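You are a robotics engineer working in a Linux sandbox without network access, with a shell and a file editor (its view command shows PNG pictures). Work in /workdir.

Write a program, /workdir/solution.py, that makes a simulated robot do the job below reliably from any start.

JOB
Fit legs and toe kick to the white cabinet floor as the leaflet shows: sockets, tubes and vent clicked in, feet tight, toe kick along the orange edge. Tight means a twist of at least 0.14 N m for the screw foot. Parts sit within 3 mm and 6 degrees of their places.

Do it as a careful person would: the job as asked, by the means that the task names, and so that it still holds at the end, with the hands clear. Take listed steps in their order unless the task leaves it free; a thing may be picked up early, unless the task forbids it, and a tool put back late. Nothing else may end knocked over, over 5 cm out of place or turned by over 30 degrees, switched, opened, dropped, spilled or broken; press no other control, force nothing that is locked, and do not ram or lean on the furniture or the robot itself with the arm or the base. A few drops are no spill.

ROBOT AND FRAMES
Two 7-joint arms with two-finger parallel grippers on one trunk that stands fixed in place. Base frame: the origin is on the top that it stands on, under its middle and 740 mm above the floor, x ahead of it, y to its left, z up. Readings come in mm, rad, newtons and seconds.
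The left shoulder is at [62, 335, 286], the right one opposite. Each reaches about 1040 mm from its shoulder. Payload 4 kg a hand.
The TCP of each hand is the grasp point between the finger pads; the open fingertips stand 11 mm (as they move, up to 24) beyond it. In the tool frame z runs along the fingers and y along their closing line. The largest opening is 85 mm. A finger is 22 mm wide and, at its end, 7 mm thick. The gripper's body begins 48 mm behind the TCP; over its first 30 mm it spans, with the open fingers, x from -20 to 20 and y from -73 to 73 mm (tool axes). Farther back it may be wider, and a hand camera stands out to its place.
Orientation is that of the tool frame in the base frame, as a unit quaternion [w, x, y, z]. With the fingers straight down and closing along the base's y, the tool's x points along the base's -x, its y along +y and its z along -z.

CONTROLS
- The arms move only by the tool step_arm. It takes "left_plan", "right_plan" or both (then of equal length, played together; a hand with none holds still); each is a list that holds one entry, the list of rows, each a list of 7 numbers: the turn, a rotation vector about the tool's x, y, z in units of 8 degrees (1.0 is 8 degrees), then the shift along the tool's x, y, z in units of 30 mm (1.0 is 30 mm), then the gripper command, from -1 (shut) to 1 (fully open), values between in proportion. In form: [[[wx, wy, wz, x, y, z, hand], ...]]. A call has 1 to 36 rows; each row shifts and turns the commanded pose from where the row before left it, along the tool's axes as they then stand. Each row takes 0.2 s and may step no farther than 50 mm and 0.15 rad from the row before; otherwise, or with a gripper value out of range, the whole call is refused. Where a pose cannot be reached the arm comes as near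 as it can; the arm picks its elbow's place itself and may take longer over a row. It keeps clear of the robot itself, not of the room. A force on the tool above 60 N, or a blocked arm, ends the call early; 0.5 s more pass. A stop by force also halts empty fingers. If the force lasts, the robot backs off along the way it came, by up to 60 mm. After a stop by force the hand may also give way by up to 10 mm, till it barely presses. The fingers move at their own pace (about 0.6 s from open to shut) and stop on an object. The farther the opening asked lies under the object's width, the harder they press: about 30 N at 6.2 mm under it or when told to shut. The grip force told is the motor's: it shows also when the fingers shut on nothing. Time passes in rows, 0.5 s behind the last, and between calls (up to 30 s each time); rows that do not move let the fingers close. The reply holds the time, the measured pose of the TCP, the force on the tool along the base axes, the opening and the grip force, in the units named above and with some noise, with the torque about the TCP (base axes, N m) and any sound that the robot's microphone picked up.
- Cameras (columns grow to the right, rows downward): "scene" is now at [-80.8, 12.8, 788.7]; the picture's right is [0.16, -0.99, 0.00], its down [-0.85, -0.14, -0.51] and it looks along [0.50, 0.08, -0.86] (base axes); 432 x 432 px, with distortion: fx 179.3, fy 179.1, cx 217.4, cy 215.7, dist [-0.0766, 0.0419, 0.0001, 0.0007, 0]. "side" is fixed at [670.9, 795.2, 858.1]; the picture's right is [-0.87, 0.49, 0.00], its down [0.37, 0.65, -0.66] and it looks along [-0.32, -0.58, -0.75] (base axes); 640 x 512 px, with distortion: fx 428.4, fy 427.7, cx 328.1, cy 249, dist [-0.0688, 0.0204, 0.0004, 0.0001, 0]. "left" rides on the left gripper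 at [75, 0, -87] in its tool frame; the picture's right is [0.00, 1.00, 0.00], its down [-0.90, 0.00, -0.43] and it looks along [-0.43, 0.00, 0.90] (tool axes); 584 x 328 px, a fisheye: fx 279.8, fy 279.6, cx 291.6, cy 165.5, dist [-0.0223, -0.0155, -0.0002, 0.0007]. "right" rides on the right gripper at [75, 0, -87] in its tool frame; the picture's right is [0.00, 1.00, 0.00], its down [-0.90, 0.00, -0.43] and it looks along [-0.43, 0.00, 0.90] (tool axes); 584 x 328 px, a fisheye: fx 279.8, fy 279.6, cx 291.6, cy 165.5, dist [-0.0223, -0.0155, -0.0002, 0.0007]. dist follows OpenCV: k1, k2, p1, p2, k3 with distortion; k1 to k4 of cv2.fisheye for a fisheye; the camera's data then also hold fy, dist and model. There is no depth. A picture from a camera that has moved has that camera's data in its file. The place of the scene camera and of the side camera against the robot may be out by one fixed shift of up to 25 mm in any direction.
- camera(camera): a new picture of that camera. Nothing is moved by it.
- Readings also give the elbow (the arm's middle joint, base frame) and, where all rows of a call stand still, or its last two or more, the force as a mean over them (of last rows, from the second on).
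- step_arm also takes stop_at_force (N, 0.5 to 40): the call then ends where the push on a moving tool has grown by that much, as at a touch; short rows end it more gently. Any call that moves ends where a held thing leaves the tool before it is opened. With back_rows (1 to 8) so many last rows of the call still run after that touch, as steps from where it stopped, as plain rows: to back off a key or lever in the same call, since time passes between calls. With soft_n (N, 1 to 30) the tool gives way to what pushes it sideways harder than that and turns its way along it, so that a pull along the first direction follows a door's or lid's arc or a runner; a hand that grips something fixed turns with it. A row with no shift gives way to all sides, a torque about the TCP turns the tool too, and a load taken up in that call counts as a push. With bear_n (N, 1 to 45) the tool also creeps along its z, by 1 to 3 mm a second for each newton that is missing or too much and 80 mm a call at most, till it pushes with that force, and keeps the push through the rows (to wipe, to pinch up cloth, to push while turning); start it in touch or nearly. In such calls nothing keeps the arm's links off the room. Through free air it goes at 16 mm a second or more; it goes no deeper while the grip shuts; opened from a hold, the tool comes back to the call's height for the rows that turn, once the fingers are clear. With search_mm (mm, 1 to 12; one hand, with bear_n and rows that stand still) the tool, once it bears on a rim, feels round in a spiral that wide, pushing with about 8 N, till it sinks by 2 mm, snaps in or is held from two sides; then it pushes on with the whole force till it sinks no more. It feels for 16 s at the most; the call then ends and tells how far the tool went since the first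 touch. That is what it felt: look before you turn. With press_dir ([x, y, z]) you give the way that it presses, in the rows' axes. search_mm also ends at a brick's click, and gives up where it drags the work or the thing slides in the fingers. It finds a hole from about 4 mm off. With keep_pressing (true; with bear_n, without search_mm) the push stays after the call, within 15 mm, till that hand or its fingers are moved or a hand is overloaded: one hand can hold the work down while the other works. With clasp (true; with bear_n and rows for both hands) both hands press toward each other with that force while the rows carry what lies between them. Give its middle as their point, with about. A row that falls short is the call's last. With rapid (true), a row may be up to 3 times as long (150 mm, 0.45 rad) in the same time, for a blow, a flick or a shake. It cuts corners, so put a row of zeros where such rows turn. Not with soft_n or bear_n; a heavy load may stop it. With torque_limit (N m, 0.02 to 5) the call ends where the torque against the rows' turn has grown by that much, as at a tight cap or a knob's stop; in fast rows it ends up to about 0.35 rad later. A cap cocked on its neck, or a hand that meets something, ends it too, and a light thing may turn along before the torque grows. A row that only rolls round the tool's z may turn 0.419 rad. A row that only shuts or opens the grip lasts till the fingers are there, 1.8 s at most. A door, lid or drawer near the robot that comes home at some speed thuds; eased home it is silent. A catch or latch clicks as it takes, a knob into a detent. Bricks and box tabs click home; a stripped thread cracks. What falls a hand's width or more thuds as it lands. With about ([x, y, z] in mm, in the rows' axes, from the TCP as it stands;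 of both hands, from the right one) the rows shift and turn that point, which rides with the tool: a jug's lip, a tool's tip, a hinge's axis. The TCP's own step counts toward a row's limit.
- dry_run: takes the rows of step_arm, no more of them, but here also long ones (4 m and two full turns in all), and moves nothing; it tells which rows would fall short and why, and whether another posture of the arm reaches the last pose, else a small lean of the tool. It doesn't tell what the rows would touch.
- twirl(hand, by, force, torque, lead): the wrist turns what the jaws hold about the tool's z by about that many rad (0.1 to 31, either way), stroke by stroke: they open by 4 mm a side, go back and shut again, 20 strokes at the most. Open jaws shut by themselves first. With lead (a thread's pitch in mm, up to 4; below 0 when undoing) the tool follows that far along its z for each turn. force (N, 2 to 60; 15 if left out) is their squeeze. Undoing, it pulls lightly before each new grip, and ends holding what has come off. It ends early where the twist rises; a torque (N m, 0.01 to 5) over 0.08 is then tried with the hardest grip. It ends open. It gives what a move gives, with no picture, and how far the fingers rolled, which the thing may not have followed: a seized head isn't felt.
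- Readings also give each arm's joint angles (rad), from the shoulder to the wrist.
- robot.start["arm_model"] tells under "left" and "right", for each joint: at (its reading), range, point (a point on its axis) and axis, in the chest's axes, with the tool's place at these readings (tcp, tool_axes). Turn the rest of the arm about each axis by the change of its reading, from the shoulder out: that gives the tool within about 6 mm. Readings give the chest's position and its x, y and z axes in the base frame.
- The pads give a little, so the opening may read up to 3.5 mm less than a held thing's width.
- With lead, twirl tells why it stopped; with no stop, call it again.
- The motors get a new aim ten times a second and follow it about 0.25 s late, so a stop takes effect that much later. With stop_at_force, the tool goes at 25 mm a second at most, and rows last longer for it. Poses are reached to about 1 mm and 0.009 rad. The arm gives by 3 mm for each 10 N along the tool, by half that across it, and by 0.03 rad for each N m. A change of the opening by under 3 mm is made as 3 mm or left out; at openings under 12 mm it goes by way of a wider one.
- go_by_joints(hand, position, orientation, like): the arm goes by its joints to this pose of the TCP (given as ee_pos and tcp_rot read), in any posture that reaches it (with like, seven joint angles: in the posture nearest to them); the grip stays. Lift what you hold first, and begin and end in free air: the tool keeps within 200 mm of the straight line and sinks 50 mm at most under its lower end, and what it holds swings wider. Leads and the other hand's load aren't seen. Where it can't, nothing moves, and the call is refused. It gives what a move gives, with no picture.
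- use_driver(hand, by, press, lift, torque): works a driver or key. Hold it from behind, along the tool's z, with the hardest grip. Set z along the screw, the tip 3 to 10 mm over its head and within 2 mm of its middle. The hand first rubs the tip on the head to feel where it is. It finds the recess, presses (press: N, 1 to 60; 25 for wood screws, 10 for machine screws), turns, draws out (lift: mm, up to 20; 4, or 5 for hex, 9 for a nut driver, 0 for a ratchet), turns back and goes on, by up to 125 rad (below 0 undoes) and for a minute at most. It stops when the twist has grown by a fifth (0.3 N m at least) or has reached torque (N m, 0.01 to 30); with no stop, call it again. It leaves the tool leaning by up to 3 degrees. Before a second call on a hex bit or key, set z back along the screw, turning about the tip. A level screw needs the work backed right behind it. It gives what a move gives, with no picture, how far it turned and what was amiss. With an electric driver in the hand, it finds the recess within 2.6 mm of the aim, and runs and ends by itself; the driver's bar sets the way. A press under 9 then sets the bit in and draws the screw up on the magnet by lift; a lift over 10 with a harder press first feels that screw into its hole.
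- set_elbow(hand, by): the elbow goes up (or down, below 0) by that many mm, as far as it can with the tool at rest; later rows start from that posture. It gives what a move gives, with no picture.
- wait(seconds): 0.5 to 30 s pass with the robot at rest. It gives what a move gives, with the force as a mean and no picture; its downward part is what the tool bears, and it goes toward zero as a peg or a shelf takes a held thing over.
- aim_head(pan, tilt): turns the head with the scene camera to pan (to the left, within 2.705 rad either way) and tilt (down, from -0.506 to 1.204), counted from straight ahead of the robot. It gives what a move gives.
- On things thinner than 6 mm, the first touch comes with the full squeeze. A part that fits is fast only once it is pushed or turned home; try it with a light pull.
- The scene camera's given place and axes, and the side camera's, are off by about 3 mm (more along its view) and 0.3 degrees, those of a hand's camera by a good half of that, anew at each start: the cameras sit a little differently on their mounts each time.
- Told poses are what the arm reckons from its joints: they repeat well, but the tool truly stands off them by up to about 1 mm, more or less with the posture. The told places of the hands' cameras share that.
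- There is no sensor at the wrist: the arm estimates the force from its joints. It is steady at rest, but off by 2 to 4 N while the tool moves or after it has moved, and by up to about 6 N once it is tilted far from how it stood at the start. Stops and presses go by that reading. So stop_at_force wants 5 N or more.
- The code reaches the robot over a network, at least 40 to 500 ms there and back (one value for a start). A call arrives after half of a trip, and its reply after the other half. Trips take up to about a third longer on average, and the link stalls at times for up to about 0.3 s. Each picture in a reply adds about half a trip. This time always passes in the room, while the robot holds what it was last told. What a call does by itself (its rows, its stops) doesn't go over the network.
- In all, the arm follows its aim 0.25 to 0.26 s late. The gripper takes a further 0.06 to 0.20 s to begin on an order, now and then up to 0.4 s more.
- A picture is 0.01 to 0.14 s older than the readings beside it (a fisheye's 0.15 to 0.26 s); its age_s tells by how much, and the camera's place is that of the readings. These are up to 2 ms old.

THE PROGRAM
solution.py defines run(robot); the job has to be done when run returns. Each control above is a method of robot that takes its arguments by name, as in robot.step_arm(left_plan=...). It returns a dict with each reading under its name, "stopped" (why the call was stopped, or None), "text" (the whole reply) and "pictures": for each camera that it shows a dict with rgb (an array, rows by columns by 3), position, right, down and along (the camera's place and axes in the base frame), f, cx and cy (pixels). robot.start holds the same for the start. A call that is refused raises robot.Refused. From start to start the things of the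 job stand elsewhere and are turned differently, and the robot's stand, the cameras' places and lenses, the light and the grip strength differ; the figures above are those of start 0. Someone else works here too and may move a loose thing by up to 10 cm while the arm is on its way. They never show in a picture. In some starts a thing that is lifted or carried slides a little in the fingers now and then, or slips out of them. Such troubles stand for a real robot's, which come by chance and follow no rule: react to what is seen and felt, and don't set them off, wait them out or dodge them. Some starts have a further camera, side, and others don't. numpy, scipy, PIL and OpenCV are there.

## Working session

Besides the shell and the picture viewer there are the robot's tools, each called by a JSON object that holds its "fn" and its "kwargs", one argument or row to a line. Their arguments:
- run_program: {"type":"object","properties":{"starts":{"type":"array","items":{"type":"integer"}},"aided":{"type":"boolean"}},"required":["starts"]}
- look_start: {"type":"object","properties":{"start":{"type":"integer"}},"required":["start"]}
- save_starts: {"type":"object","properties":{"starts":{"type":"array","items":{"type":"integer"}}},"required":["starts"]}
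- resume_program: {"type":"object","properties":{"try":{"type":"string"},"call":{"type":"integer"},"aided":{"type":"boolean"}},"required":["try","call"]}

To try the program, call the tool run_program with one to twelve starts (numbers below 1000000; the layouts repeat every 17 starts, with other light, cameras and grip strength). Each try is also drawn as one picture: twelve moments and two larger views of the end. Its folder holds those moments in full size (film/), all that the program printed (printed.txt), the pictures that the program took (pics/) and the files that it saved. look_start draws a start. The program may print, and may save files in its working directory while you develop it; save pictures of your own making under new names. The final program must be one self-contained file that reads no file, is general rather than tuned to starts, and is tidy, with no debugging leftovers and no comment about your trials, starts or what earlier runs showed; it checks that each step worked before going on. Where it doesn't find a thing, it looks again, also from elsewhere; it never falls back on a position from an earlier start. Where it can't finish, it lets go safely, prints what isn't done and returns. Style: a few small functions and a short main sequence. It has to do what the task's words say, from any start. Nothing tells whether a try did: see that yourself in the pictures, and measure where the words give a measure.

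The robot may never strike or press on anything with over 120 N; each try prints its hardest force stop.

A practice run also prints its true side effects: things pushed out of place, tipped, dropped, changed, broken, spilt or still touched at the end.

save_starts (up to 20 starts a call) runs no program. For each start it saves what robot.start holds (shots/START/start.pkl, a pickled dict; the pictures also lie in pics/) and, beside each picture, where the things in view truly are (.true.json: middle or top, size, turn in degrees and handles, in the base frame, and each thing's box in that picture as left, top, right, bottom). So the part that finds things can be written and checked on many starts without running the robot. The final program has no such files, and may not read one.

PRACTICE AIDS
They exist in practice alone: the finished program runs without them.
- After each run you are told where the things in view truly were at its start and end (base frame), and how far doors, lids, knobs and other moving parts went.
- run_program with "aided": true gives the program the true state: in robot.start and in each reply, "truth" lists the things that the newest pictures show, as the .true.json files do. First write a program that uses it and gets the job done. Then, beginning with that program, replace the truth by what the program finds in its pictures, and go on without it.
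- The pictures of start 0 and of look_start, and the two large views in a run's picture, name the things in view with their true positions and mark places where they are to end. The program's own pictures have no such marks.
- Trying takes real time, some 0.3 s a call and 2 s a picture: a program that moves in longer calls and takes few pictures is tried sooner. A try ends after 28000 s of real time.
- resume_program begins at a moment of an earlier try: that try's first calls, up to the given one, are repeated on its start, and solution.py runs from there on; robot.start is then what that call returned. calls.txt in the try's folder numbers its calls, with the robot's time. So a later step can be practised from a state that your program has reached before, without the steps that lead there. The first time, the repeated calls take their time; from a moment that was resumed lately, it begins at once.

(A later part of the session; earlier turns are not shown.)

```bash
cd /workdir; ls; wc -l src/*; cat mk.sh; cat ed.py
```

```text
__pycache__
core.py
dev.py
ed.py
ex0.py
kin0.py
lg.sh
lib0.py
mk.sh
mv0.py
pics
runs
sheet.py
shots
sm.sh
solution.py
src
start0
t1.py
t_arm.py
t_cal.py
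t_ch.py
t_dim.py
t_find.py
t_held.py
t_mask.py
t_pan.py
t_peg.py
t_plan.py
t_rrt.py
t_see.py
t_sv.py
t_vent.py
truth.py
v
  174 src/a_geom.py
  103 src/b_parts.py
  244 src/c_arm.py
  247 src/d_vision.py
  158 src/e_find.py
   89 src/f_plan.py
  198 src/g_place.py
  375 src/h_job.py
   36 src/x_exp.py
   34 src/x_full.py
   74 src/x_log.py
   32 src/x_survey.py
 1764 total
#!/bin/bash
# mk.sh [state file]: dev build
cd /workdir; cat src/[a-h]_*.py src/x_log.py > solution.py
if [ -n "$1" ]; then echo "BLOB='$(base64 -w0 $1)'" >> solution.py; else echo "BLOB=None" >> solution.py; fi
cat src/x_exp.py >> solution.py; python3 -m py_compile solution.py
def sub(p,*pairs):
    s=open(p).read()
    for a,b in pairs:
        assert a in s,(p,a)
        s=s.replace(a,b)
    open(p,'w').write(s)
def cut(p,a,b,new):
    s=open(p).read(); i=s.index(a); k=s.index(b,i) if b else len(s)
    open(p,'w').write(s[:i]+new+s[k:])
```

```bash
cd /workdir; cat src/a_geom.py src/b_parts.py
```

```text
"""Fit sockets, clips, tubes, feet, toe kick and vent to the cabinet floor.

Lengths are in mm, poses are 4x4 matrices in the base frame, and angles given to frame() are in degrees.
"""
from collections import namedtuple
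from contextlib import suppress
from copy import copy
from dataclasses import dataclass, field
from functools import cached_property, lru_cache
from itertools import product

import cv2
import numpy as np
from numpy.linalg import inv, norm
from scipy.spatial.transform import Rotation

HANDS = ("left", "right")


class Trouble(Exception):
    """A step did not work out, and may be tried again."""


class Defeat(Exception):
    """The job cannot be finished."""


# ---------------------------------------------------------------- frames

def frame(x=0.0, y=0.0, z=0.0, yaw=0.0, pitch=0.0, roll=0.0):
    pose = np.eye(4)
    pose[:3, :3] = Rotation.from_euler("ZYX", [yaw, pitch, roll], degrees=True).as_matrix()
    pose[:3, 3] = x, y, z
    return pose


def apply(pose, points):
    """Carry points (n, 3) by one pose or by a stack of poses."""
    return points @ pose[..., :3, :3].swapaxes(-1, -2) + pose[..., None, :3, 3]


def shifted(pose, x=0.0, y=0.0, z=0.0):
    moved = pose.copy()
    moved[..., :3, 3] += x, y, z
    return moved


def turn_of(pose):
    return Rotation.from_matrix(pose[..., :3, :3]).as_rotvec()


def unit(vectors):
    return vectors / np.maximum(norm(vectors, axis=-1, keepdims=True), 1e-9)


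def lattice(*axes):
    return np.stack(np.meshgrid(*axes, indexing="ij"), -1)


# ---------------------------------------------------------------- solids

HOLLOW, DARK, LIGHT, METAL, WHITE, ROBOT = range(1, 7)


class Box(namedtuple("Box", "low high shade")):
    def edges(self, spacing, eye=None):
        """Points along the edges, and the edges' directions."""
        points, ways = [], []
        for axis in range(3):
            ticks = [[a, b] for a, b in zip(self.low, self.high)]
            count = int(np.ceil((self.high[axis] - self.low[axis]) / spacing))
            ticks[axis] = np.linspace(*ticks[axis], 2 * count + 1)[1::2]
            points.append(lattice(*ticks).reshape(-1, 3))
            ways.append(np.tile(np.eye(3)[axis], (4 * count, 1)))
        return np.vstack(points), np.vstack(ways)

    def skin(self, spacing):
        ticks = [np.linspace(a, b, int(np.ceil((b - a) / spacing)) + 1) for a, b in zip(self.low, self.high)]
        points = lattice(*ticks).reshape(-1, 3)
        return points[((points == self.low) | (points == self.high)).any(1)]

    def moved(self, pose):
        """The box at a pose that keeps its faces square to the axes."""
        return Box(*np.sort(apply(pose, np.array([self.low, self.high])), axis=0), self.shade)

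    def entry(self, eye, rays):
        """How far each ray goes before it meets the box."""
        a, b = (self.low - eye) / rays, (self.high - eye) / rays
        near, far = np.minimum(a, b).max(-1), np.maximum(a, b).min(-1)
        return np.where((near < far) & (far > 0), near, np.inf)


class Round(namedtuple("Round", "radius bore low high shade x y", defaults=(0.0, 0.0))):
    """A cylinder along z; hollow if the radius of its bore is above zero."""

    def edges(self, spacing, eye=None):
        """Points along the rims and the two outlines seen from the eye, and their directions."""
        points, ways = [], []
        for radius, z in product({self.radius, self.bore} - {0}, (self.low, self.high)):
            angles = np.linspace(0, 2 * np.pi, max(12, int(2 * np.pi * radius / spacing)), endpoint=False)
            points.append(np.c_[radius * np.cos(angles), radius * np.sin(angles), 0 * angles + z])
            ways.append(np.c_[-np.sin(angles), np.cos(angles), 0 * angles])
        if eye is not None:
            x, y = eye[0] - self.x, eye[1] - self.y
            half = np.arccos(min(1.0, self.radius / (np.hypot(x, y) + 1e-9)))
            heights = np.arange(self.low + spacing / 2, self.high, spacing)
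            for angle in np.arctan2(y, x) + np.array([-half, half]):
                points.append(lattice([self.radius * np.cos(angle)], [self.radius * np.sin(angle)], heights)[0, 0])
                ways.append(np.tile([0.0, 0.0, 1.0], (len(heights), 1)))
        return np.vstack(points) + [self.x, self.y, 0], np.vstack(ways)

    def skin(self, spacing):
        angles = np.linspace(0, 2 * np.pi, 4 * int(np.ceil(1.6 * self.radius / spacing)), endpoint=False)
        heights = np.linspace(self.low, self.high, int(np.ceil((self.high - self.low) / spacing)) + 1)
        angles, heights = lattice(angles, heights).reshape(-1, 2).T
        return np.c_[self.x + self.radius * np.cos(angles), self.y + self.radius * np.sin(angles), heights]

    def moved(self, pose):
        """The cylinder at a pose that keeps it upright."""
        x, y, z = apply(pose, np.array([[self.x, self.y, 0]]))[0]
        return self._replace(low=self.low + z, high=self.high + z, x=x, y=y)

    def entry(self, eye, rays):
        """How far each ray goes before it meets the cylinder."""
        offset, flat = eye[:2] - (self.x, self.y), rays[..., :2]
        square = (flat ** 2).sum(-1)
        middle = -(flat @ offset) / square
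        miss = offset @ offset - middle ** 2 * square
        outer, inner = (np.sqrt(np.maximum(r * r - miss, 0) / square) for r in (self.radius, self.bore))
        a, b = (self.low - eye[2]) / rays[..., 2], (self.high - eye[2]) / rays[..., 2]
        near, far = np.maximum(np.minimum(a, b), middle - outer), np.minimum(np.maximum(a, b), middle + outer)
        near = np.where(abs(near - middle) < inner, middle + inner, near)
        return np.where((near < far) & (far > 0), near, np.inf)


def box(xs, ys, zs, shade):
    return Box(*np.sort(np.array([xs, ys, zs], float)).T, shade)


# ---------------------------------------------------------------- the gripper

def tip_reach(width):
    """How far the fingertips stand beyond the TCP at this opening."""
    return 24 - 13 * (min(width, 85) / 85) ** 2.7


def finger_solids(width):
    tip, half = tip_reach(width), width / 2
    solids = []
    for side in (-1, 1):
        solids += [box((-11, 11), (side * half, side * (half + 7.5)), (tip - 38, tip), ROBOT),
                   box((-13, 13), (side * (half + 5), side * (half + 15)), (tip - 50, tip - 18), ROBOT),
                   box((-19, 19), (side * half, side * (half + 31)), (-50, tip - 42), ROBOT)]
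    return solids


def body_solids(width):
    """The links behind the fingers, which fold in as these close, and the housing with the camera."""
    half = min(73, width / 2 + 48)
    return [box((-20, 20), (-half, half), (-100, -48), ROBOT), box((-20, 20), (-73, 73), (-100, width / 4 - 69), ROBOT),
            box((-58, 66), (-40, 40), (-125, -79), ROBOT), box((64, 101), (-28, 28), (-118, -80), ROBOT),
            box((-46, 82), (-46, 46), (-185, -125), ROBOT)]


def grown(solid, margin):
    return Box(solid.low - margin, solid.high + margin, solid.shade)


@lru_cache(None)
def gripper_points(width, margin=0.0):
    """Points on the gripper in the tool frame; the body always has some room round it."""
    fingers = [grown(solid, margin).skin(6 if i % 3 == 0 else 14) for i, solid in enumerate(finger_solids(width))]
    return np.vstack(fingers + [grown(solid, 5 + margin).skin(24) for solid in body_solids(width)])


# ---------------------------------------------------------------- the parts

@dataclass(eq=False)
class Kind:
    """A sort of part, drawn as it stands when fitted, with z up and its lowest point at z = 0."""
    name: str
    solids: list
    leans: list                                 # (pitch, roll, whether it is unusual) of each way that it can rest
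    symmetry: int = 1                           # equal looks in a full turn about z; 0 for a round part
    pinches: list = field(default_factory=list)

    @cached_property
    def points(self):
        return np.vstack([solid.skin(5) for solid in self.solids])

    @cached_property
    def middle(self):
        return (self.points.min(0) + self.points.max(0)) / 2

    @cached_property
    def rests(self):
        """Its resting poses on the plane z = 0, with its middle over the origin."""
        rests = [frame(pitch=pitch, roll=roll) @ frame(*-self.middle) for pitch, roll, _ in self.leans]
        return [shifted(rest, z=-apply(rest, self.points)[:, 2].min()) for rest in rests]

    def yaws(self, rest, step):
        """The headings that look different in this resting pose."""
        if abs(rest[2, 2]) < 0.99:
            return np.arange(0, 360, step)
        return np.arange(0, 360 / self.symmetry, step) if self.symmetry else [0]

    @cached_property
    def grasps(self):
        """Tool poses in the part's frame, with the width and cost of each; only the part's looks tell them apart."""
        found = []
        for (origin, width, cost), tilt, side in product(self.pinches, range(-180, 180, 15), (0, 180)):
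            if not self.symmetry and (side or tilt and abs(origin[2, 1]) > 0.99):
                continue
            solids = finger_solids(width + 1.5) + body_solids(width)
            for depth in (9, 6.5, 4, 1.5):
                pose = origin @ frame(yaw=side) @ frame(pitch=tilt) @ frame(z=depth - tip_reach(width))
                points = apply(inv(pose), self.points)
                if not any(((points > s.low - [1, 0, 1]) & (points < s.high + [1, 0, 1])).all(1).any() for s in solids):
                    found.append((pose, width, cost + (9 - depth) / 12))
        return tuple(map(np.array, zip(*found)))

    def cast(self, eye, rays):
        """The depth and shade that rays from the eye meet, all in the part's frame."""
        depths = np.array([solid.entry(eye, rays + 1e-9) for solid in self.solids])
        depth = depths.min(0)
        return depth, np.where(depth < np.inf, np.array([solid.shade for solid in self.solids])[depths.argmin(0)], 0)


@dataclass(eq=False)
class Thing:
    kind: Kind
    pose: np.ndarray
    sure: bool = False      # whether it was set down here or has been looked at twice

    @property
    def middle(self):
        return apply(self.pose, self.kind.middle[None])[0]


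Pinch = namedtuple("Pinch", "pose width cost")      # origin between the pads, y along their closing line; cost of its use


def pinch(z, width, cost=0.0, y=0.0, yaw=0.0, roll=0.0):
    return Pinch(frame(0, y, z, yaw) @ frame(pitch=180) @ frame(roll=roll), width, cost)


SIGNS = list(product((-1, 1), repeat=2))
LEGS = [(59.0 * x, 125.0 * y) for x, y in SIGNS]    # the cabinet floor's x runs from its orange edge to its back
PEGS = [(13.5 * x, 13.5 * y) for x, y in SIGNS]
PANEL_TOP = 18.0

PANEL = Kind("cabinet floor", [box((-113, 113), (-180, 180), (0, PANEL_TOP), WHITE)]
             + [Round(3.7, 0, 17, PANEL_TOP + 0.01, HOLLOW, x + a, y + b) for x, y in LEGS for a, b in PEGS],
             [(0, 0, 0)], 2)
PANEL_FACE = box((-113, 113), (-180, 180), (PANEL_TOP, PANEL_TOP), WHITE).skin(30)
SOCKET = Kind("socket", [Round(24.9, 0, 11, 19.5, DARK), Round(21.2, 17.3, 19.5, 37, DARK),
                         Round(17.3, 0, 19.5, 36.9, HOLLOW)] + [Round(3.1, 0, 0, 11, DARK, *peg) for peg in PEGS],
              [(0, 0, 0), (102, 0, 1), (53, 0, 1), (180, 0, 1)], 0, [pinch(30, 42), pinch(15.5, 49, 2)])
CLIP = Kind("clip", [Round(29.3, 25, 0, 13.8, LIGHT), box((28.6, 31.4), (-13, 13), (0, 28), LIGHT),
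                     box((31.4, 45.5), (-13, 13), (0, 3.7), LIGHT), box((45.5, 48.3), (-13, 13), (0, 22), LIGHT),
                     box((47.2, 50.4), (-13, 13), (22, 28), LIGHT)],
            [(0, 0, 0), (194, 0, 1), (20, 90, 1), (20, -90, 1)], 1,
            [pinch(9, 58.5, abs(yaw) / 150, yaw=yaw) for yaw in range(-45, 46, 15)])
TUBE = Kind("tube", [Round(15.4, 0, 0, 63, DARK), Round(15.7, 11.5, 63, 75, LIGHT), Round(11.5, 0, 63, 74.9, HOLLOW)],
            [(0, 0, 0), (90, 0, 0), (180, 0, 1)], 0,
            [pinch(46, 31), pinch(58, 31, 0.3), pinch(68, 31, 0.8), pinch(30, 31, 0.5), pinch(9, 31, 1.2),
             pinch(37.5, 75, 0.5, roll=90)])
FOOT = Kind("foot", [Round(9.2, 0, 0, 32, DARK), Round(25.3, 0, 32, 42.5, DARK), Round(19.3, 0, 42.5, 43.4, LIGHT)],
            [(0, 0, 0), (63, 0, 1), (90, 0, 1), (180, 0, 1)], 0, [pinch(37.5, 50.5)])
BOARD = Kind("toe kick", [box((-6, 6), (-175, 175), (0, 50), DARK)]
             + [box((-6, 6), (54.5 * y, 175 * y), (50, 88), DARK) for y in (-1, 1)], [(0, 0, 0)], 2,
             [pinch(38, 12, yaw=90)])
VENT = Kind("vent", [box((-6, 6), (-54.5, 54.5), (0, 38), METAL)]
            + [box((6.5 * x, 9.5 * x), (48 * y, 60.5 * y), (0, 38), METAL) for x, y in SIGNS],
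            [(0, 0, 0), (90, 0, 0), (0, 90, 1)], 2,
            [pinch(22, 12, abs(y) / 30, y, 90) for y in (-30, 0, 30)]
            + [pinch(19, 38, 0.3, y, 90, 90) for y in (-30, 0, 30)])
```

```bash
cd /workdir; cat src/c_arm.py
```

```text
# ---------------------------------------------------------------- the arms

class Arm:
    """Kinematics of one arm. Its joints turn about z, y, z, y, z, y, z when it stands straight up."""

    def __init__(self, start, hand):
        model = start["arm_model"][hand]
        chest, tool = frame(*start["chest position"]), frame(*model["tcp"])
        chest[:3, :3] = np.transpose(start["chest axes"])
        tool[:3, :3] = Rotation.from_matrix(np.transpose(model["tool_axes"])).as_matrix()
        self.hand, self.limits, self.at = hand, np.array(model["range"]), np.array(model["at"])
        self.tool, self.points = chest @ tool, apply(chest, np.array(model["point"]))
        self.axes = unit(np.array(model["axis"]) @ chest[:3, :3].T)
        self.tool, self.points, self.axes = self.forward(np.zeros(7))
        self.at = np.zeros(7)
        self.shoulder = self.points[1]

    def forward(self, angles):
        """Tool pose, joint places and joint axes for one posture or a stack of them."""
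        vectors = (angles - self.at)[..., None] * self.axes
        turns = Rotation.from_rotvec(vectors.reshape(-1, 3)).as_matrix().reshape(*angles.shape, 3, 3)
        pose = np.zeros(angles.shape[:-1] + (4, 4)) + np.eye(4)
        points, axes = [], []
        for i in range(7):
            points.append(pose[..., :3, :3] @ self.points[i] + pose[..., :3, 3])
            axes.append(pose[..., :3, :3] @ self.axes[i])
            pose[..., :3, :3] = pose[..., :3, :3] @ turns[..., i, :, :]
            pose[..., :3, 3] = points[-1] - pose[..., :3, :3] @ self.points[i]
        return pose @ self.tool, np.stack(points, -2), np.stack(axes, -2)

    def follow(self, goals, angles, rounds=6):
        """Postures near the given ones that reach the goals, and which of them are good."""
        for _ in range(rounds):
            poses, points, axes = self.forward(angles)
            error = np.c_[(goals - poses)[:, :3, 3] / 300, turn_of(goals @ inv(poses))]
            jacobian = np.concatenate([np.cross(axes, poses[:, None, :3, 3] - points) / 300, axes], -1)
            square = jacobian.swapaxes(1, 2) @ jacobian + 2e-4 * np.eye(6)
            angles = angles + np.clip(jacobian @ np.linalg.solve(square, error[..., None]), -0.4, 0.4)[..., 0]
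        within = (angles > self.limits[:, 0] + 0.06) & (angles < self.limits[:, 1] - 0.06)
        return angles, within.all(1) & (abs(error).max(1) < 0.004) & (angles[:, 3] > 0.3)

    def reach(self, goals, swivel=0.0):
        """Elbow-up postures for the goals with the third joint at about swivel, and which are good."""
        upper, fore = norm(self.points[3] - self.shoulder), norm(self.points[5] - self.points[3])
        wrist = goals[:, :3, 3] - norm(self.tool[:3, 3] - self.points[5]) * goals[:, :3, 2] - self.shoulder
        bend = np.arccos(np.clip(((wrist ** 2).sum(1) - upper ** 2 - fore ** 2) / (2 * upper * fore), -1, 1))
        ahead, aside = fore * np.sin(bend) * np.cos(swivel), fore * np.sin(bend) * np.sin(swivel)
        out = np.sqrt(np.maximum(wrist[:, 0] ** 2 + wrist[:, 1] ** 2 - aside ** 2, 1))
        pan = np.arctan2(wrist[:, 1], wrist[:, 0]) - np.arctan2(aside, out)
        lean = np.arctan2(out, wrist[:, 2]) - np.arctan2(ahead, upper + fore * np.cos(bend))
        signs = np.sign(self.axes[:, 1:].sum(1))
        angles = np.c_[pan, lean, swivel + 0 * pan, bend, np.zeros((len(goals), 3))]
        straight = self.forward(angles * signs)[0][:, :3, :3] @ self.tool[:3, :3].T
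        rest = straight.swapaxes(1, 2) @ goals[:, :3, :3] @ self.tool[:3, :3].T
        flip = np.where(rest[:, 0, 2] < -0.3 * abs(rest[:, 1, 2]), -1, 1)
        angles[:, 4] = np.arctan2(flip * rest[:, 1, 2], flip * rest[:, 0, 2])
        angles[:, 5] = flip * np.arccos(np.clip(rest[:, 2, 2], -1, 1))
        angles[:, 6] = np.arctan2(flip * rest[:, 2, 1], -flip * rest[:, 2, 0])
        return self.follow(goals, (angles * signs + np.pi) % (2 * np.pi) - np.pi, 4)

    def spine(self, angles):
        """Points along the middle of the links, from above the shoulder to the gripper's body."""
        poses, joints, _ = self.forward(angles)
        knots = [joints[..., 1, :], joints[..., 3, :], joints[..., 5, :], poses[..., :3, 3]]
        shares = ((0.45, 0.6, 0.8, 1.0), (0.2, 0.4, 0.6, 0.8, 1.0), (0.2, 0.4, 0.6, 0.8))
        return np.stack([a + share * (b - a) for a, b, some in zip(knots, knots[1:], shares) for share in some], -2)

    def skeleton(self, angles):
        """The spine of one posture, from the shoulder on."""
        spine = self.spine(angles)
        return np.vstack([self.shoulder, (self.shoulder + spine[0]) / 2, spine])


class Relief:
    """Heights of everything on the table, on a grid."""

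    CELL, CORNER, SHAPE = 2.0, np.array([-240.0, -900.0]), (560, 900)

    def __init__(self, heights, things):
        self.heights = heights.copy()
        for thing in things:
            for solid in thing.kind.solids:
                points = apply(thing.pose, solid.skin(8))
                cells = np.round((points[:, :2] - self.CORNER) / self.CELL).astype(np.int32)[:, ::-1]
                layer = cv2.fillConvexPoly(np.zeros_like(heights), cv2.convexHull(cells), points[:, 2].max())
                self.heights = np.maximum(self.heights, layer)
        self.heights = cv2.dilate(self.heights, np.ones((3, 3)))

    @classmethod
    def cells(cls):
        return cls.CORNER + cls.CELL * lattice(*map(np.arange, cls.SHAPE))

    def height(self, points):
        cells = np.clip(np.round((points[..., :2] - self.CORNER) / self.CELL), 0, np.array(self.SHAPE) - 1).astype(int)
        return self.heights[cells[..., 0], cells[..., 1]]

    def clearance(self, poses, points):
        """For each pose, the least height of the points above what lies under them."""
        chunks = (apply(poses[i:i + 500], points) for i in range(0, len(poses), 500))
        return np.concatenate([np.zeros(0)] + [(c[..., 2] - self.height(c)).min(-1) for c in chunks])


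class Robot:
    """The robot's controls, with the newest readings kept at hand."""

    def __init__(self, controls):
        self.controls, self.reading = controls, controls.start
        self.arms = {hand: Arm(controls.start, hand) for hand in HANDS}
        self.opening = {hand: 85.0 for hand in HANDS}
        self.clicks = 0

    def call(self, control, **arguments):
        """Run a control and return why it was stopped, or None."""
        reply = getattr(self.controls, control)(**arguments)
        self.reading = {**self.reading, **reply}
        self.clicks += any(word in str(reply.get("heard")) for word in ("snap", "click"))
        return reply["stopped"]

    def pose(self, hand):
        pose = frame(*self.reading[hand + "_ee_pos"])
        pose[:3, :3] = Rotation.from_quat(np.roll(self.reading[hand + "_tcp_rot"], -1)).as_matrix()
        return pose

    def angles(self, hand):
        return np.array(self.reading[hand + "_joint angles"])

    def skeleton(self, hand):
        return self.arms[hand].skeleton(self.angles(hand))

    def width(self, hand):
        return self.reading[hand + "_width"]

    def force(self, hand):
        return np.array(self.reading[hand + "_ft_force"])

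    def rows(self, hand, steps, **options):
        plan = [[*map(float, step), self.opening[hand] / 42.5 - 1] for step in steps]
        return self.call("step_arm", **{hand + "_plan": [plan]}, **options)

    def move(self, hand, goal, stride=25.0, **options):
        """Take the tool straight to the goal, by at most stride a row."""
        change = inv(self.pose(hand)) @ goal
        turn, shift = turn_of(change), change[:3, 3]
        count = int(np.clip(np.ceil(max(norm(shift) / stride, norm(turn) / 0.12)), 1, 36))
        shifts = Rotation.from_rotvec(np.outer(np.arange(count) / count, -turn)).apply(shift / count)
        return self.rows(hand, [(*np.degrees(turn / count) / 8, *step / 30) for step in shifts], **options)

    def reach(self, hand, goal, stride, force):
        """Move to the goal unless the tool touches something with this force on the way; returns whether it has."""
        stopped = self.move(hand, goal, stride, stop_at_force=force)
        if not stopped and norm((self.pose(hand) - goal)[:3, 3]) > 6:
            raise Trouble("the arm fell short")
        return bool(stopped)

    def nudge(self, hand, x=0.0, y=0.0, z=0.0, stride=25.0, **options):
        return self.move(hand, shifted(self.pose(hand), x, y, z), stride, **options)

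    def press(self, hand, force, **options):
        """Bear straight down with this force for a while."""
        return self.rows(hand, np.zeros((8, 6)), bear_n=force, press_dir=(-self.pose(hand)[2, :3]).tolist(), **options)

    def grip(self, hand, opening):
        self.opening[hand] = float(np.clip(opening, 0, 85))
        self.rows(hand, np.zeros((2, 6)))

    def swing(self, hand, angles):
        """Go to a posture by the joints, in pieces that keep the tool near a straight line."""
        postures = np.linspace(self.angles(hand), angles, 21)
        poses = self.arms[hand].forward(postures)[0]
        places = poses[:, :3, 3]
        bow = norm(places - np.linspace(places[0], places[-1], 21), axis=1).max()
        if bow < 150 and places[:, 2].min() > min(places[0, 2], places[-1, 2]) - 30:
            quaternion = np.roll(Rotation.from_matrix(poses[-1, :3, :3]).as_quat(), 1)
            try:
                return self.call("go_by_joints", hand=hand, position=places[-1].tolist(),
                                 orientation=quaternion.tolist(), like=angles.tolist())
            except self.controls.Refused:
                if abs(postures[-1] - postures[0]).max() < 0.5:
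                    return self.move(hand, poses[-1])
        return self.swing(hand, postures[10]) or self.swing(hand, angles)


def other(hand):
    return HANDS[hand == "left"]


def link_room(arm, postures, relief, neighbour):
    """For each posture, the room that the links have to spare over the table's load and from the other arm's skeleton."""
    spine = arm.spine(postures)
    hull = spine[:, :-2, None] + 56 * np.array([[1, 0, 0], [-1, 0, 0], [0, 1, 0], [0, -1, 0], [0, 0, -1]])
    apart = norm(spine[:, :, None] - neighbour, axis=-1).min((1, 2))
    return np.minimum((hull[..., 2] - relief.height(hull)).min((1, 2)), apart - 150)


class Paths:
    """Ways for an arm between two postures on which the gripper and its load, the cloud, pass freely."""

    def __init__(self, arm, start, goal, relief, cloud, neighbour):
        self.arm, self.ends, self.relief, self.cloud, self.neighbour = arm, np.array([start, goal]), relief, cloud, neighbour
        self.room_at_ends = self.room(self.ends)

    def room(self, postures):
        return np.array([self.relief.clearance(self.arm.forward(postures)[0], self.cloud) - 20,
                         link_room(self.arm, postures, self.relief, self.neighbour)])

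    def free(self, a, b):
        """Whether the straight way is free; near an end that lacks room itself, as much may be lacking."""
        postures = np.linspace(a, b, int(abs(b - a).max() / 0.02) + 2)
        gain = [[[100]], [[40]]] * abs(postures[:, None] - self.ends).max(-1)
        return (self.room(postures) >= np.minimum((self.room_at_ends[:, None] - 1 + gain).min(-1), 0)).all()

    def exits(self, end):
        """Routes that begin at this end: none at all, and straight up."""
        goals = np.array([shifted(self.arm.forward(end)[0], z=z) for z in (50, 110, 200, 320)])
        postures, good = self.arm.follow(goals, np.tile(end, (len(goals), 1)), 10)
        return [[end]] + [[end, posture] for posture in postures[good] if self.free(end, posture)]

    def shortened(self, route):
        last = next(i for i in range(len(route) - 1, 0, -1) if i == 1 or self.free(route[0], route[i]))
        return [route[last]] + (self.shortened(route[last:]) if last < len(route) - 1 else [])

    def shortest(self):
        """The postures to go through, or None. Routes are grown at random from both ends till some meet."""
        if self.free(*self.ends):
            return [self.ends[1]]
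        trees, random = [self.exits(end) for end in self.ends], np.random.default_rng(0)
        pairs, low, high = list(product(*trees)), *(self.arm.limits + [0.1, -0.1]).T
        for spread in np.linspace(0.3, 1.2, 25):
            pairs.sort(key=lambda pair: (norm(np.diff(pair[0] + pair[1][::-1], axis=0), axis=1) + 0.4).sum())
            for ahead, behind in pairs:
                if self.free(ahead[-1], behind[-1]):
                    return self.shortened(ahead + behind[::-1])
            pairs = []
            for side in 40 * [0, 1]:
                aim = self.ends[0] + random.uniform() * (self.ends[1] - self.ends[0])
                aim = np.clip(aim + spread * random.normal(size=7) * [0.6, 0.6, 0.5, 0.5, 0.5, 0.6, 1], low, high)
                route = min(trees[side], key=lambda near: norm(near[-1] - aim))
                via = route[-1] + (aim - route[-1]) * min(1, random.uniform(0.2, 1.2) / norm(aim - route[-1]))
                if self.free(route[-1], via):
                    trees[side].append(route + [via])
                    nearest = min(trees[1 - side], key=lambda far: norm(far[-1] - via))
                    pairs += [(route + [via], far)[::1 - 2 * side] for far in (nearest, *trees[1 - side][:3])]
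        return None
```

```bash
cd /workdir; cat src/d_vision.py
```

```text
# ---------------------------------------------------------------- seeing

MAST = [box((-132, 66), (-34, 34), (70, 108), ROBOT), Round(46, 0, 0, 75, ROBOT)] + [
    box((-40 - 0.235 * z, 20 - 0.235 * z), (-28, 28), (108 + z, 148 + z), ROBOT) for z in range(0, 400, 40)]


LEVELS = {0: (1, 1), HOLLOW: (0.15, 0.15), DARK: (0.15, 0.5), LIGHT: (0.7, 2.0), METAL: (0.25, 0.55), WHITE: (1.5, 2.4)}  # side, top


def ramp(values, zero, one):
    return np.clip((values - zero) / (one - zero), 0, 1)


def robot_clouds(robot):
    """Clouds of points, each round a convex piece of the robot."""
    clouds = [solid.skin(20) for solid in MAST]
    ball = 56 * unit(box((-1, 1), (-1, 1), (-1, 1), ROBOT).skin(1))
    for hand, arm in robot.arms.items():
        clouds += [apply(robot.pose(hand), cloud) for cloud in finger_clouds(robot.width(hand))]
        clouds.append(Round(50, 0, 0, arm.shoulder[2] + 55, ROBOT, *arm.points[0, :2]).skin(30))
        spine = robot.skeleton(hand)[:-3]
        clouds += [np.vstack([a + ball, b + ball]) for a, b in zip(spine, spine[1:])]
    return clouds


def finger_clouds(width):
    clouds = [solid.skin(8) for solid in finger_solids(width)]
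    for i, side in ((2, -1), (5, 1)):
        clouds[i] = np.vstack([clouds[i] - [0, 0, 7], box((-18, 18), (20 * side, 72 * side), (-90, -66), ROBOT).skin(8)])
    return clouds + [box((-36, 36), (-40, 40), (-100, -82), ROBOT).skin(8)]


class View:
    """A picture from a hand's fisheye camera."""

    def __init__(self, picture, hand, hidden, panel=None):
        """hidden: clouds of points, each round a convex piece of the robot."""
        self.hand, self.picture, self.hidden = hand, picture, hidden
        self.pose = frame(*picture["position"])
        self.pose[:3, :3] = np.transpose([picture["right"], picture["down"], picture["along"]])
        self.pose[:3, :3] = Rotation.from_matrix(self.pose[:3, :3]).as_matrix()
        red, green, blue = cv2.split(picture["rgb"].astype(np.float32))
        tint = green - (red + blue) / 2
        table = (tint > 0.12 * green) & (green > np.maximum(blue, 40))
        level, cast = (np.median(green[table]), np.median(tint[table])) if table.sum() > 2000 else (100.0, 20.0)
        self.level, self.tint, self.warmth = green / level, tint / cast, (red - blue) / level
        self.lay_panel(panel)

    @property
    def eye(self):
        return self.pose[:3, 3]

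    def project(self, points):
        x, y, z = np.moveaxis((points - self.eye) @ self.pose[:3, :3], -1, 0)
        radius = np.hypot(x, y) + 1e-9
        angle = np.minimum(np.arctan2(radius, z), 1.45)
        scale = angle * np.polyval([*self.picture["dist"][::-1], 1], angle ** 2) / radius
        lens = self.picture
        return np.stack([lens["f"] * x * scale + lens["cx"], lens["fy"] * y * scale + lens["cy"]], -1)

    def covered(self, clouds):
        mask = np.zeros(self.level.shape, np.uint8)
        for cloud in clouds:
            ahead = cloud[unit(cloud - self.eye) @ self.pose[:3, 2] > 0.15]
            if len(ahead) > 2:
                cv2.fillConvexPoly(mask, cv2.convexHull(np.round(self.project(ahead)).astype(np.int32)), 1)
        return mask

    @cached_property
    def free(self):
        """1 where the picture shows the room, 0 at its rim and where the robot is in the way."""
        rows, columns = np.indices(self.level.shape)
        inside = np.hypot(columns - self.picture["cx"], rows - self.picture["cy"]) < 0.96 * self.picture["f"]
        return (inside & (cv2.dilate(self.covered(self.hidden), np.ones((5, 5))) == 0)).astype(np.float32)

    def hide(self, cloud):
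        self.free *= cv2.dilate(self.covered([cloud]), np.ones((7, 7))) == 0

    def close_up(self):
        """The same view for what the hand holds, which only its own fingers can hide."""
        view = copy(self)
        view.hidden = [cloud for cloud in self.hidden if norm(cloud.mean(0) - self.eye) < 150]
        vars(view).pop("free", None)
        return view

    def lay_panel(self, panel):
        """Note where the cabinet floor's top lies in the picture."""
        self.on_panel = self.covered([] if panel is None else [apply(panel, PANEL_FACE)]).astype(np.float32)
        vars(self).pop("classes", None)

    @cached_property
    def classes(self):
        """How far each pixel is ground (table or cabinet floor), dark or light, and whether it counts."""
        ground = ramp(self.tint / np.maximum(self.level, 0.05), 0.35, 0.65) * ramp(self.level, 0.28, 0.45)
        seen = self.on_panel * self.free > 0
        if seen.sum() > 500:
            ground = np.maximum(ground, seen * ramp(self.level / np.percentile(self.level[seen], 70), 0.8, 0.9))
        rest = (1 - ground) * ramp(abs(self.warmth) / np.maximum(self.level, 0.6), 0.3, 0.16)
        light = ramp(self.level, 0.65, 0.95)
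        classes = np.dstack([ground, rest * (1 - light), rest * light, np.ones_like(light)])
        return (classes * self.free[..., None]).astype(np.float32)


def sample(image, pixels):
    return cv2.remap(image, pixels.astype(np.float32), None, cv2.INTER_LINEAR)


def expected_level(view, kind, pose, points):
    """How bright the view should be in line with these points of the part's frame; the table is 1."""
    eye = apply(inv(pose), view.eye[None])[0]
    rays = unit(points - eye + np.array([[0, 0, 0], [0.013, 0.007, 0], [0, 0.005, 0.011], [-0.004, 0.012, -0.006]])[:, None])
    depths, shades = kind.cast(eye, rays)
    hits = rays * np.minimum(depths, 1e4)[..., None]
    normals = np.linalg.svd((hits - hits.mean(0)).swapaxes(0, 1))[2][:, 2]
    upward = ramp(-np.sign((normals * rays[0]).sum(1)) * (normals @ pose[2, :3]), 0.1, 0.9)
    side, top = np.transpose([LEVELS[shade] for shade in shades[0]])
    backdrop = 1 + 1.3 * (kind.name != PANEL.name) * sample(view.on_panel, view.project(apply(pose, points))[None])[0]
    return np.where(shades[0], side + upward * (top - side), backdrop)


def outline(view, kind, pose):
    """Points of the part at which the view should show an edge, ways across it, and the step in brightness."""
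    eye = apply(inv(pose), view.eye[None])[0]
    spacing = norm(eye - kind.middle) / 70
    points, ways = (np.vstack(some) for some in zip(*(solid.edges(spacing, eye) for solid in kind.solids)))
    across = unit(np.cross(ways, points - eye))
    before, after = (expected_level(view, kind, pose, points + 0.15 * side * across) for side in (-1, 1))
    shown = (abs(np.log(after / before)) > 0.5) & (sample(view.free, view.project(apply(pose, points))[None])[0] > 0.99)
    return points[shown], across[shown], (after - before)[shown]


def edge_profiles(view, kind, place, values, offsets):
    """Edge strength across each point of the outline, and how each value moves those points, in pixels."""
    pose = place(view, values)
    points, across, steps = outline(view, kind, pose)
    if not len(points):
        return np.zeros((0, len(offsets))), np.zeros((0, len(values)))
    pixels = view.project(apply(pose, points))
    normals = unit(view.project(apply(pose, points + 0.1 * across)) - pixels)
    moves = [((view.project(apply(place(view, values + 0.01 * step), points)) - pixels) * normals).sum(1) / 0.01
             for step in np.eye(len(values))]
    normals = normals[:, None]
    line, sideways = pixels[:, None] + offsets[:, None] * normals, normals[..., ::-1] * [1, -1]
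    rise = sum(way * sample(view.level, line + 0.7 * way * normals + side * sideways)
               for way, side in product((-1, 1), (-1, 0, 1))) / 3
    shiny = kind is VENT        # it may mirror anything
    strength = abs(rise) / 1.2 if shiny else np.maximum(rise * np.sign(steps)[:, None], 0) / (abs(steps)[:, None] + 0.15)
    return strength * (sample(view.free, line) > 0.99), np.transpose(moves)


def fit(views, kind, place, spread, start=None):
    """Lay the part's outline on the edges in the views.

    place(view, values) gives its pose; spread tells how far from zero each value may well be.
    Returns the values, the share of the outline that lies on edges, and the values' uncertainty.
    """
    spread = np.array(spread, float)
    values = np.zeros(len(spread)) if start is None else np.array(start, float)
    random = np.random.default_rng(0)
    for stage in range(4):
        span = 6 if stage or start is not None else 40
        offsets = np.arange(-span, span + 0.1, 0.5)
        strength, moves = map(np.vstack, zip(*(edge_profiles(view, kind, place, values, offsets) for view in views)))
        if len(moves) < 12:
            return values, 0.0, spread
        change = np.zeros(len(values))
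        for scale in (1.0, 0.4, 0.15) if span > 6 else ():
            tries = change + scale * spread * random.normal(size=(1500, len(values))) * (np.arange(1500)[:, None] > 0)
            blurred = cv2.GaussianBlur(strength, (0, 1), 1 + 2 * scale)
            columns = np.clip(np.round(2 * (tries @ moves.T + span)).astype(int), 0, len(offsets) - 1)
            merit = (blurred / (blurred + 0.12))[np.arange(len(moves)), columns].mean(1)
            change = tries[np.argmax(merit - 0.008 * ((tries / spread) ** 2).sum(1))]
        for window in (2.0, 1.5, 1.2, 1.0, 1.0, 1.0, 1.0, 1.0):
            nearby = np.exp(-0.5 * ((offsets - (moves @ change)[:, None]) / window) ** 2)
            energy = (nearby * strength ** 2).sum(1) + 1e-9
            found = (nearby * strength ** 2) @ offsets / energy
            trust = energy / (energy + 0.012 * nearby.sum(1)) / (1 + ((found - moves @ change) / (0.5 * window)) ** 2)
            stiffness = moves.T @ (trust[:, None] * moves) + np.diag(spread ** -2.0)
            change = np.linalg.solve(stiffness, moves.T @ (trust * found) - values / spread ** 2)
        values = values + change
    return values, float((trust > 0.3).mean()), np.sqrt(np.diag(inv(stiffness)))


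def fit_resting(views, thing, spread=(3, 3, 5)):
    """The thing's pose slid and turned on its support to suit the views, and how well it then suits them."""
    middle, pose = thing.middle, thing.pose
    turns = len(thing.kind.yaws(pose, 30)) > 1

    def place(view, values):
        return frame(*middle + values[[0, 1, 3]], yaw=values[2] * turns) @ frame(*-middle) @ pose

    values, share, _ = fit(views, thing.kind, place, [*spread, 3 if thing.kind is BOARD and len(views) > 1 else 1e-3])
    return place(None, values), share


def fit_held(view, kind, tool, hold, spread):
    """The tool's pose in the held part's frame, as the view shows it."""
    def place(view, values):
        return shifted(tool, *values[:3]) @ frame(pitch=values[3]) @ inv(hold) @ frame(yaw=values[4])

    return inv(place(None, fit([view], kind, place, spread)[0])) @ tool


def peg_turn(view, tool, hold):
    """By how many degrees a held socket must be turned to have its pegs where the view shows them."""
    pose = tool @ inv(hold)
    eye = apply(inv(pose), view.eye[None])[0]
    points = lattice(np.arange(-40, 40, 0.5), np.arange(-40, 40, 0.5), [0.0])[:, :, 0]
    pixels = view.project(apply(pose, points))
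    shown = np.isinf(Round(25.6, 0, 10.7, 37, DARK).entry(eye, unit(points - eye))) & (sample(view.free, pixels) > 0.99)
    darkness = ramp(sample(view.level, pixels), 0.6, 0.35) * shown
    usual = cv2.blur(darkness, (41, 41)) / (cv2.blur(1.0 * shown, (41, 41)) + 1e-6)
    evidence = darkness * -np.log(np.clip(usual, 0.2, 1)) - (1 - darkness)      # a dark backdrop says nothing
    shown &= abs(norm(points, axis=-1) - 22) < 9

    def merit(turn):
        back = frame(yaw=-turn)
        spot = apply(back, eye[None])[0]
        return evidence[shown][SOCKET.cast(spot, unit(apply(back, points[shown]) - spot))[1] > 0].sum()

    rough = frame(yaw=-max(range(-44, 46, 2), key=merit)) @ hold
    return np.degrees(turn_of(hold @ inv(fit_held(view, SOCKET, tool, rough, (1, 1, 0.3, 0.01, 3))))[2])


def chamfer_is_down(view, pose):
    """Whether the lead-in chamfer of a vent lying on its face is where the pose has it, at the bottom."""
    eye = apply(inv(pose), view.eye[None])[0]
    face = lattice([-6.5 * np.sign(eye[0])], np.sign(eye[1]) * np.arange(57, 59.6, 0.5), np.arange(1, 37.1, 0.25))[0]
    levels = sample(view.level, view.project(apply(pose, face))).mean(0)
    steps = abs(levels[4:] - levels[:-4])
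    return steps[2:14].max() > steps[-14:-2].max()


def calibrate(views, panel):
    """The cabinet floor's pose, and for each hand the shift and turn that its camera's told pose needs."""
    def correction(hand, values):
        x, y, z, *angles = values[3:].reshape(2, 6)[HANDS.index(hand)]
        return frame(x, y, z, *angles)

    def place(view, values):
        pose = panel @ frame(values[0], values[1], 0, values[2])
        return pose if view is None else view.pose @ inv(correction(view.hand, values)) @ inv(view.pose) @ pose

    values, _, _ = fit(views, PANEL, place, [3, 3, 1] + 2 * [2, 2, 2, 0.25, 0.25, 0.25], np.zeros(15))
    return place(None, values), {hand: correction(hand, values) for hand in HANDS}
```

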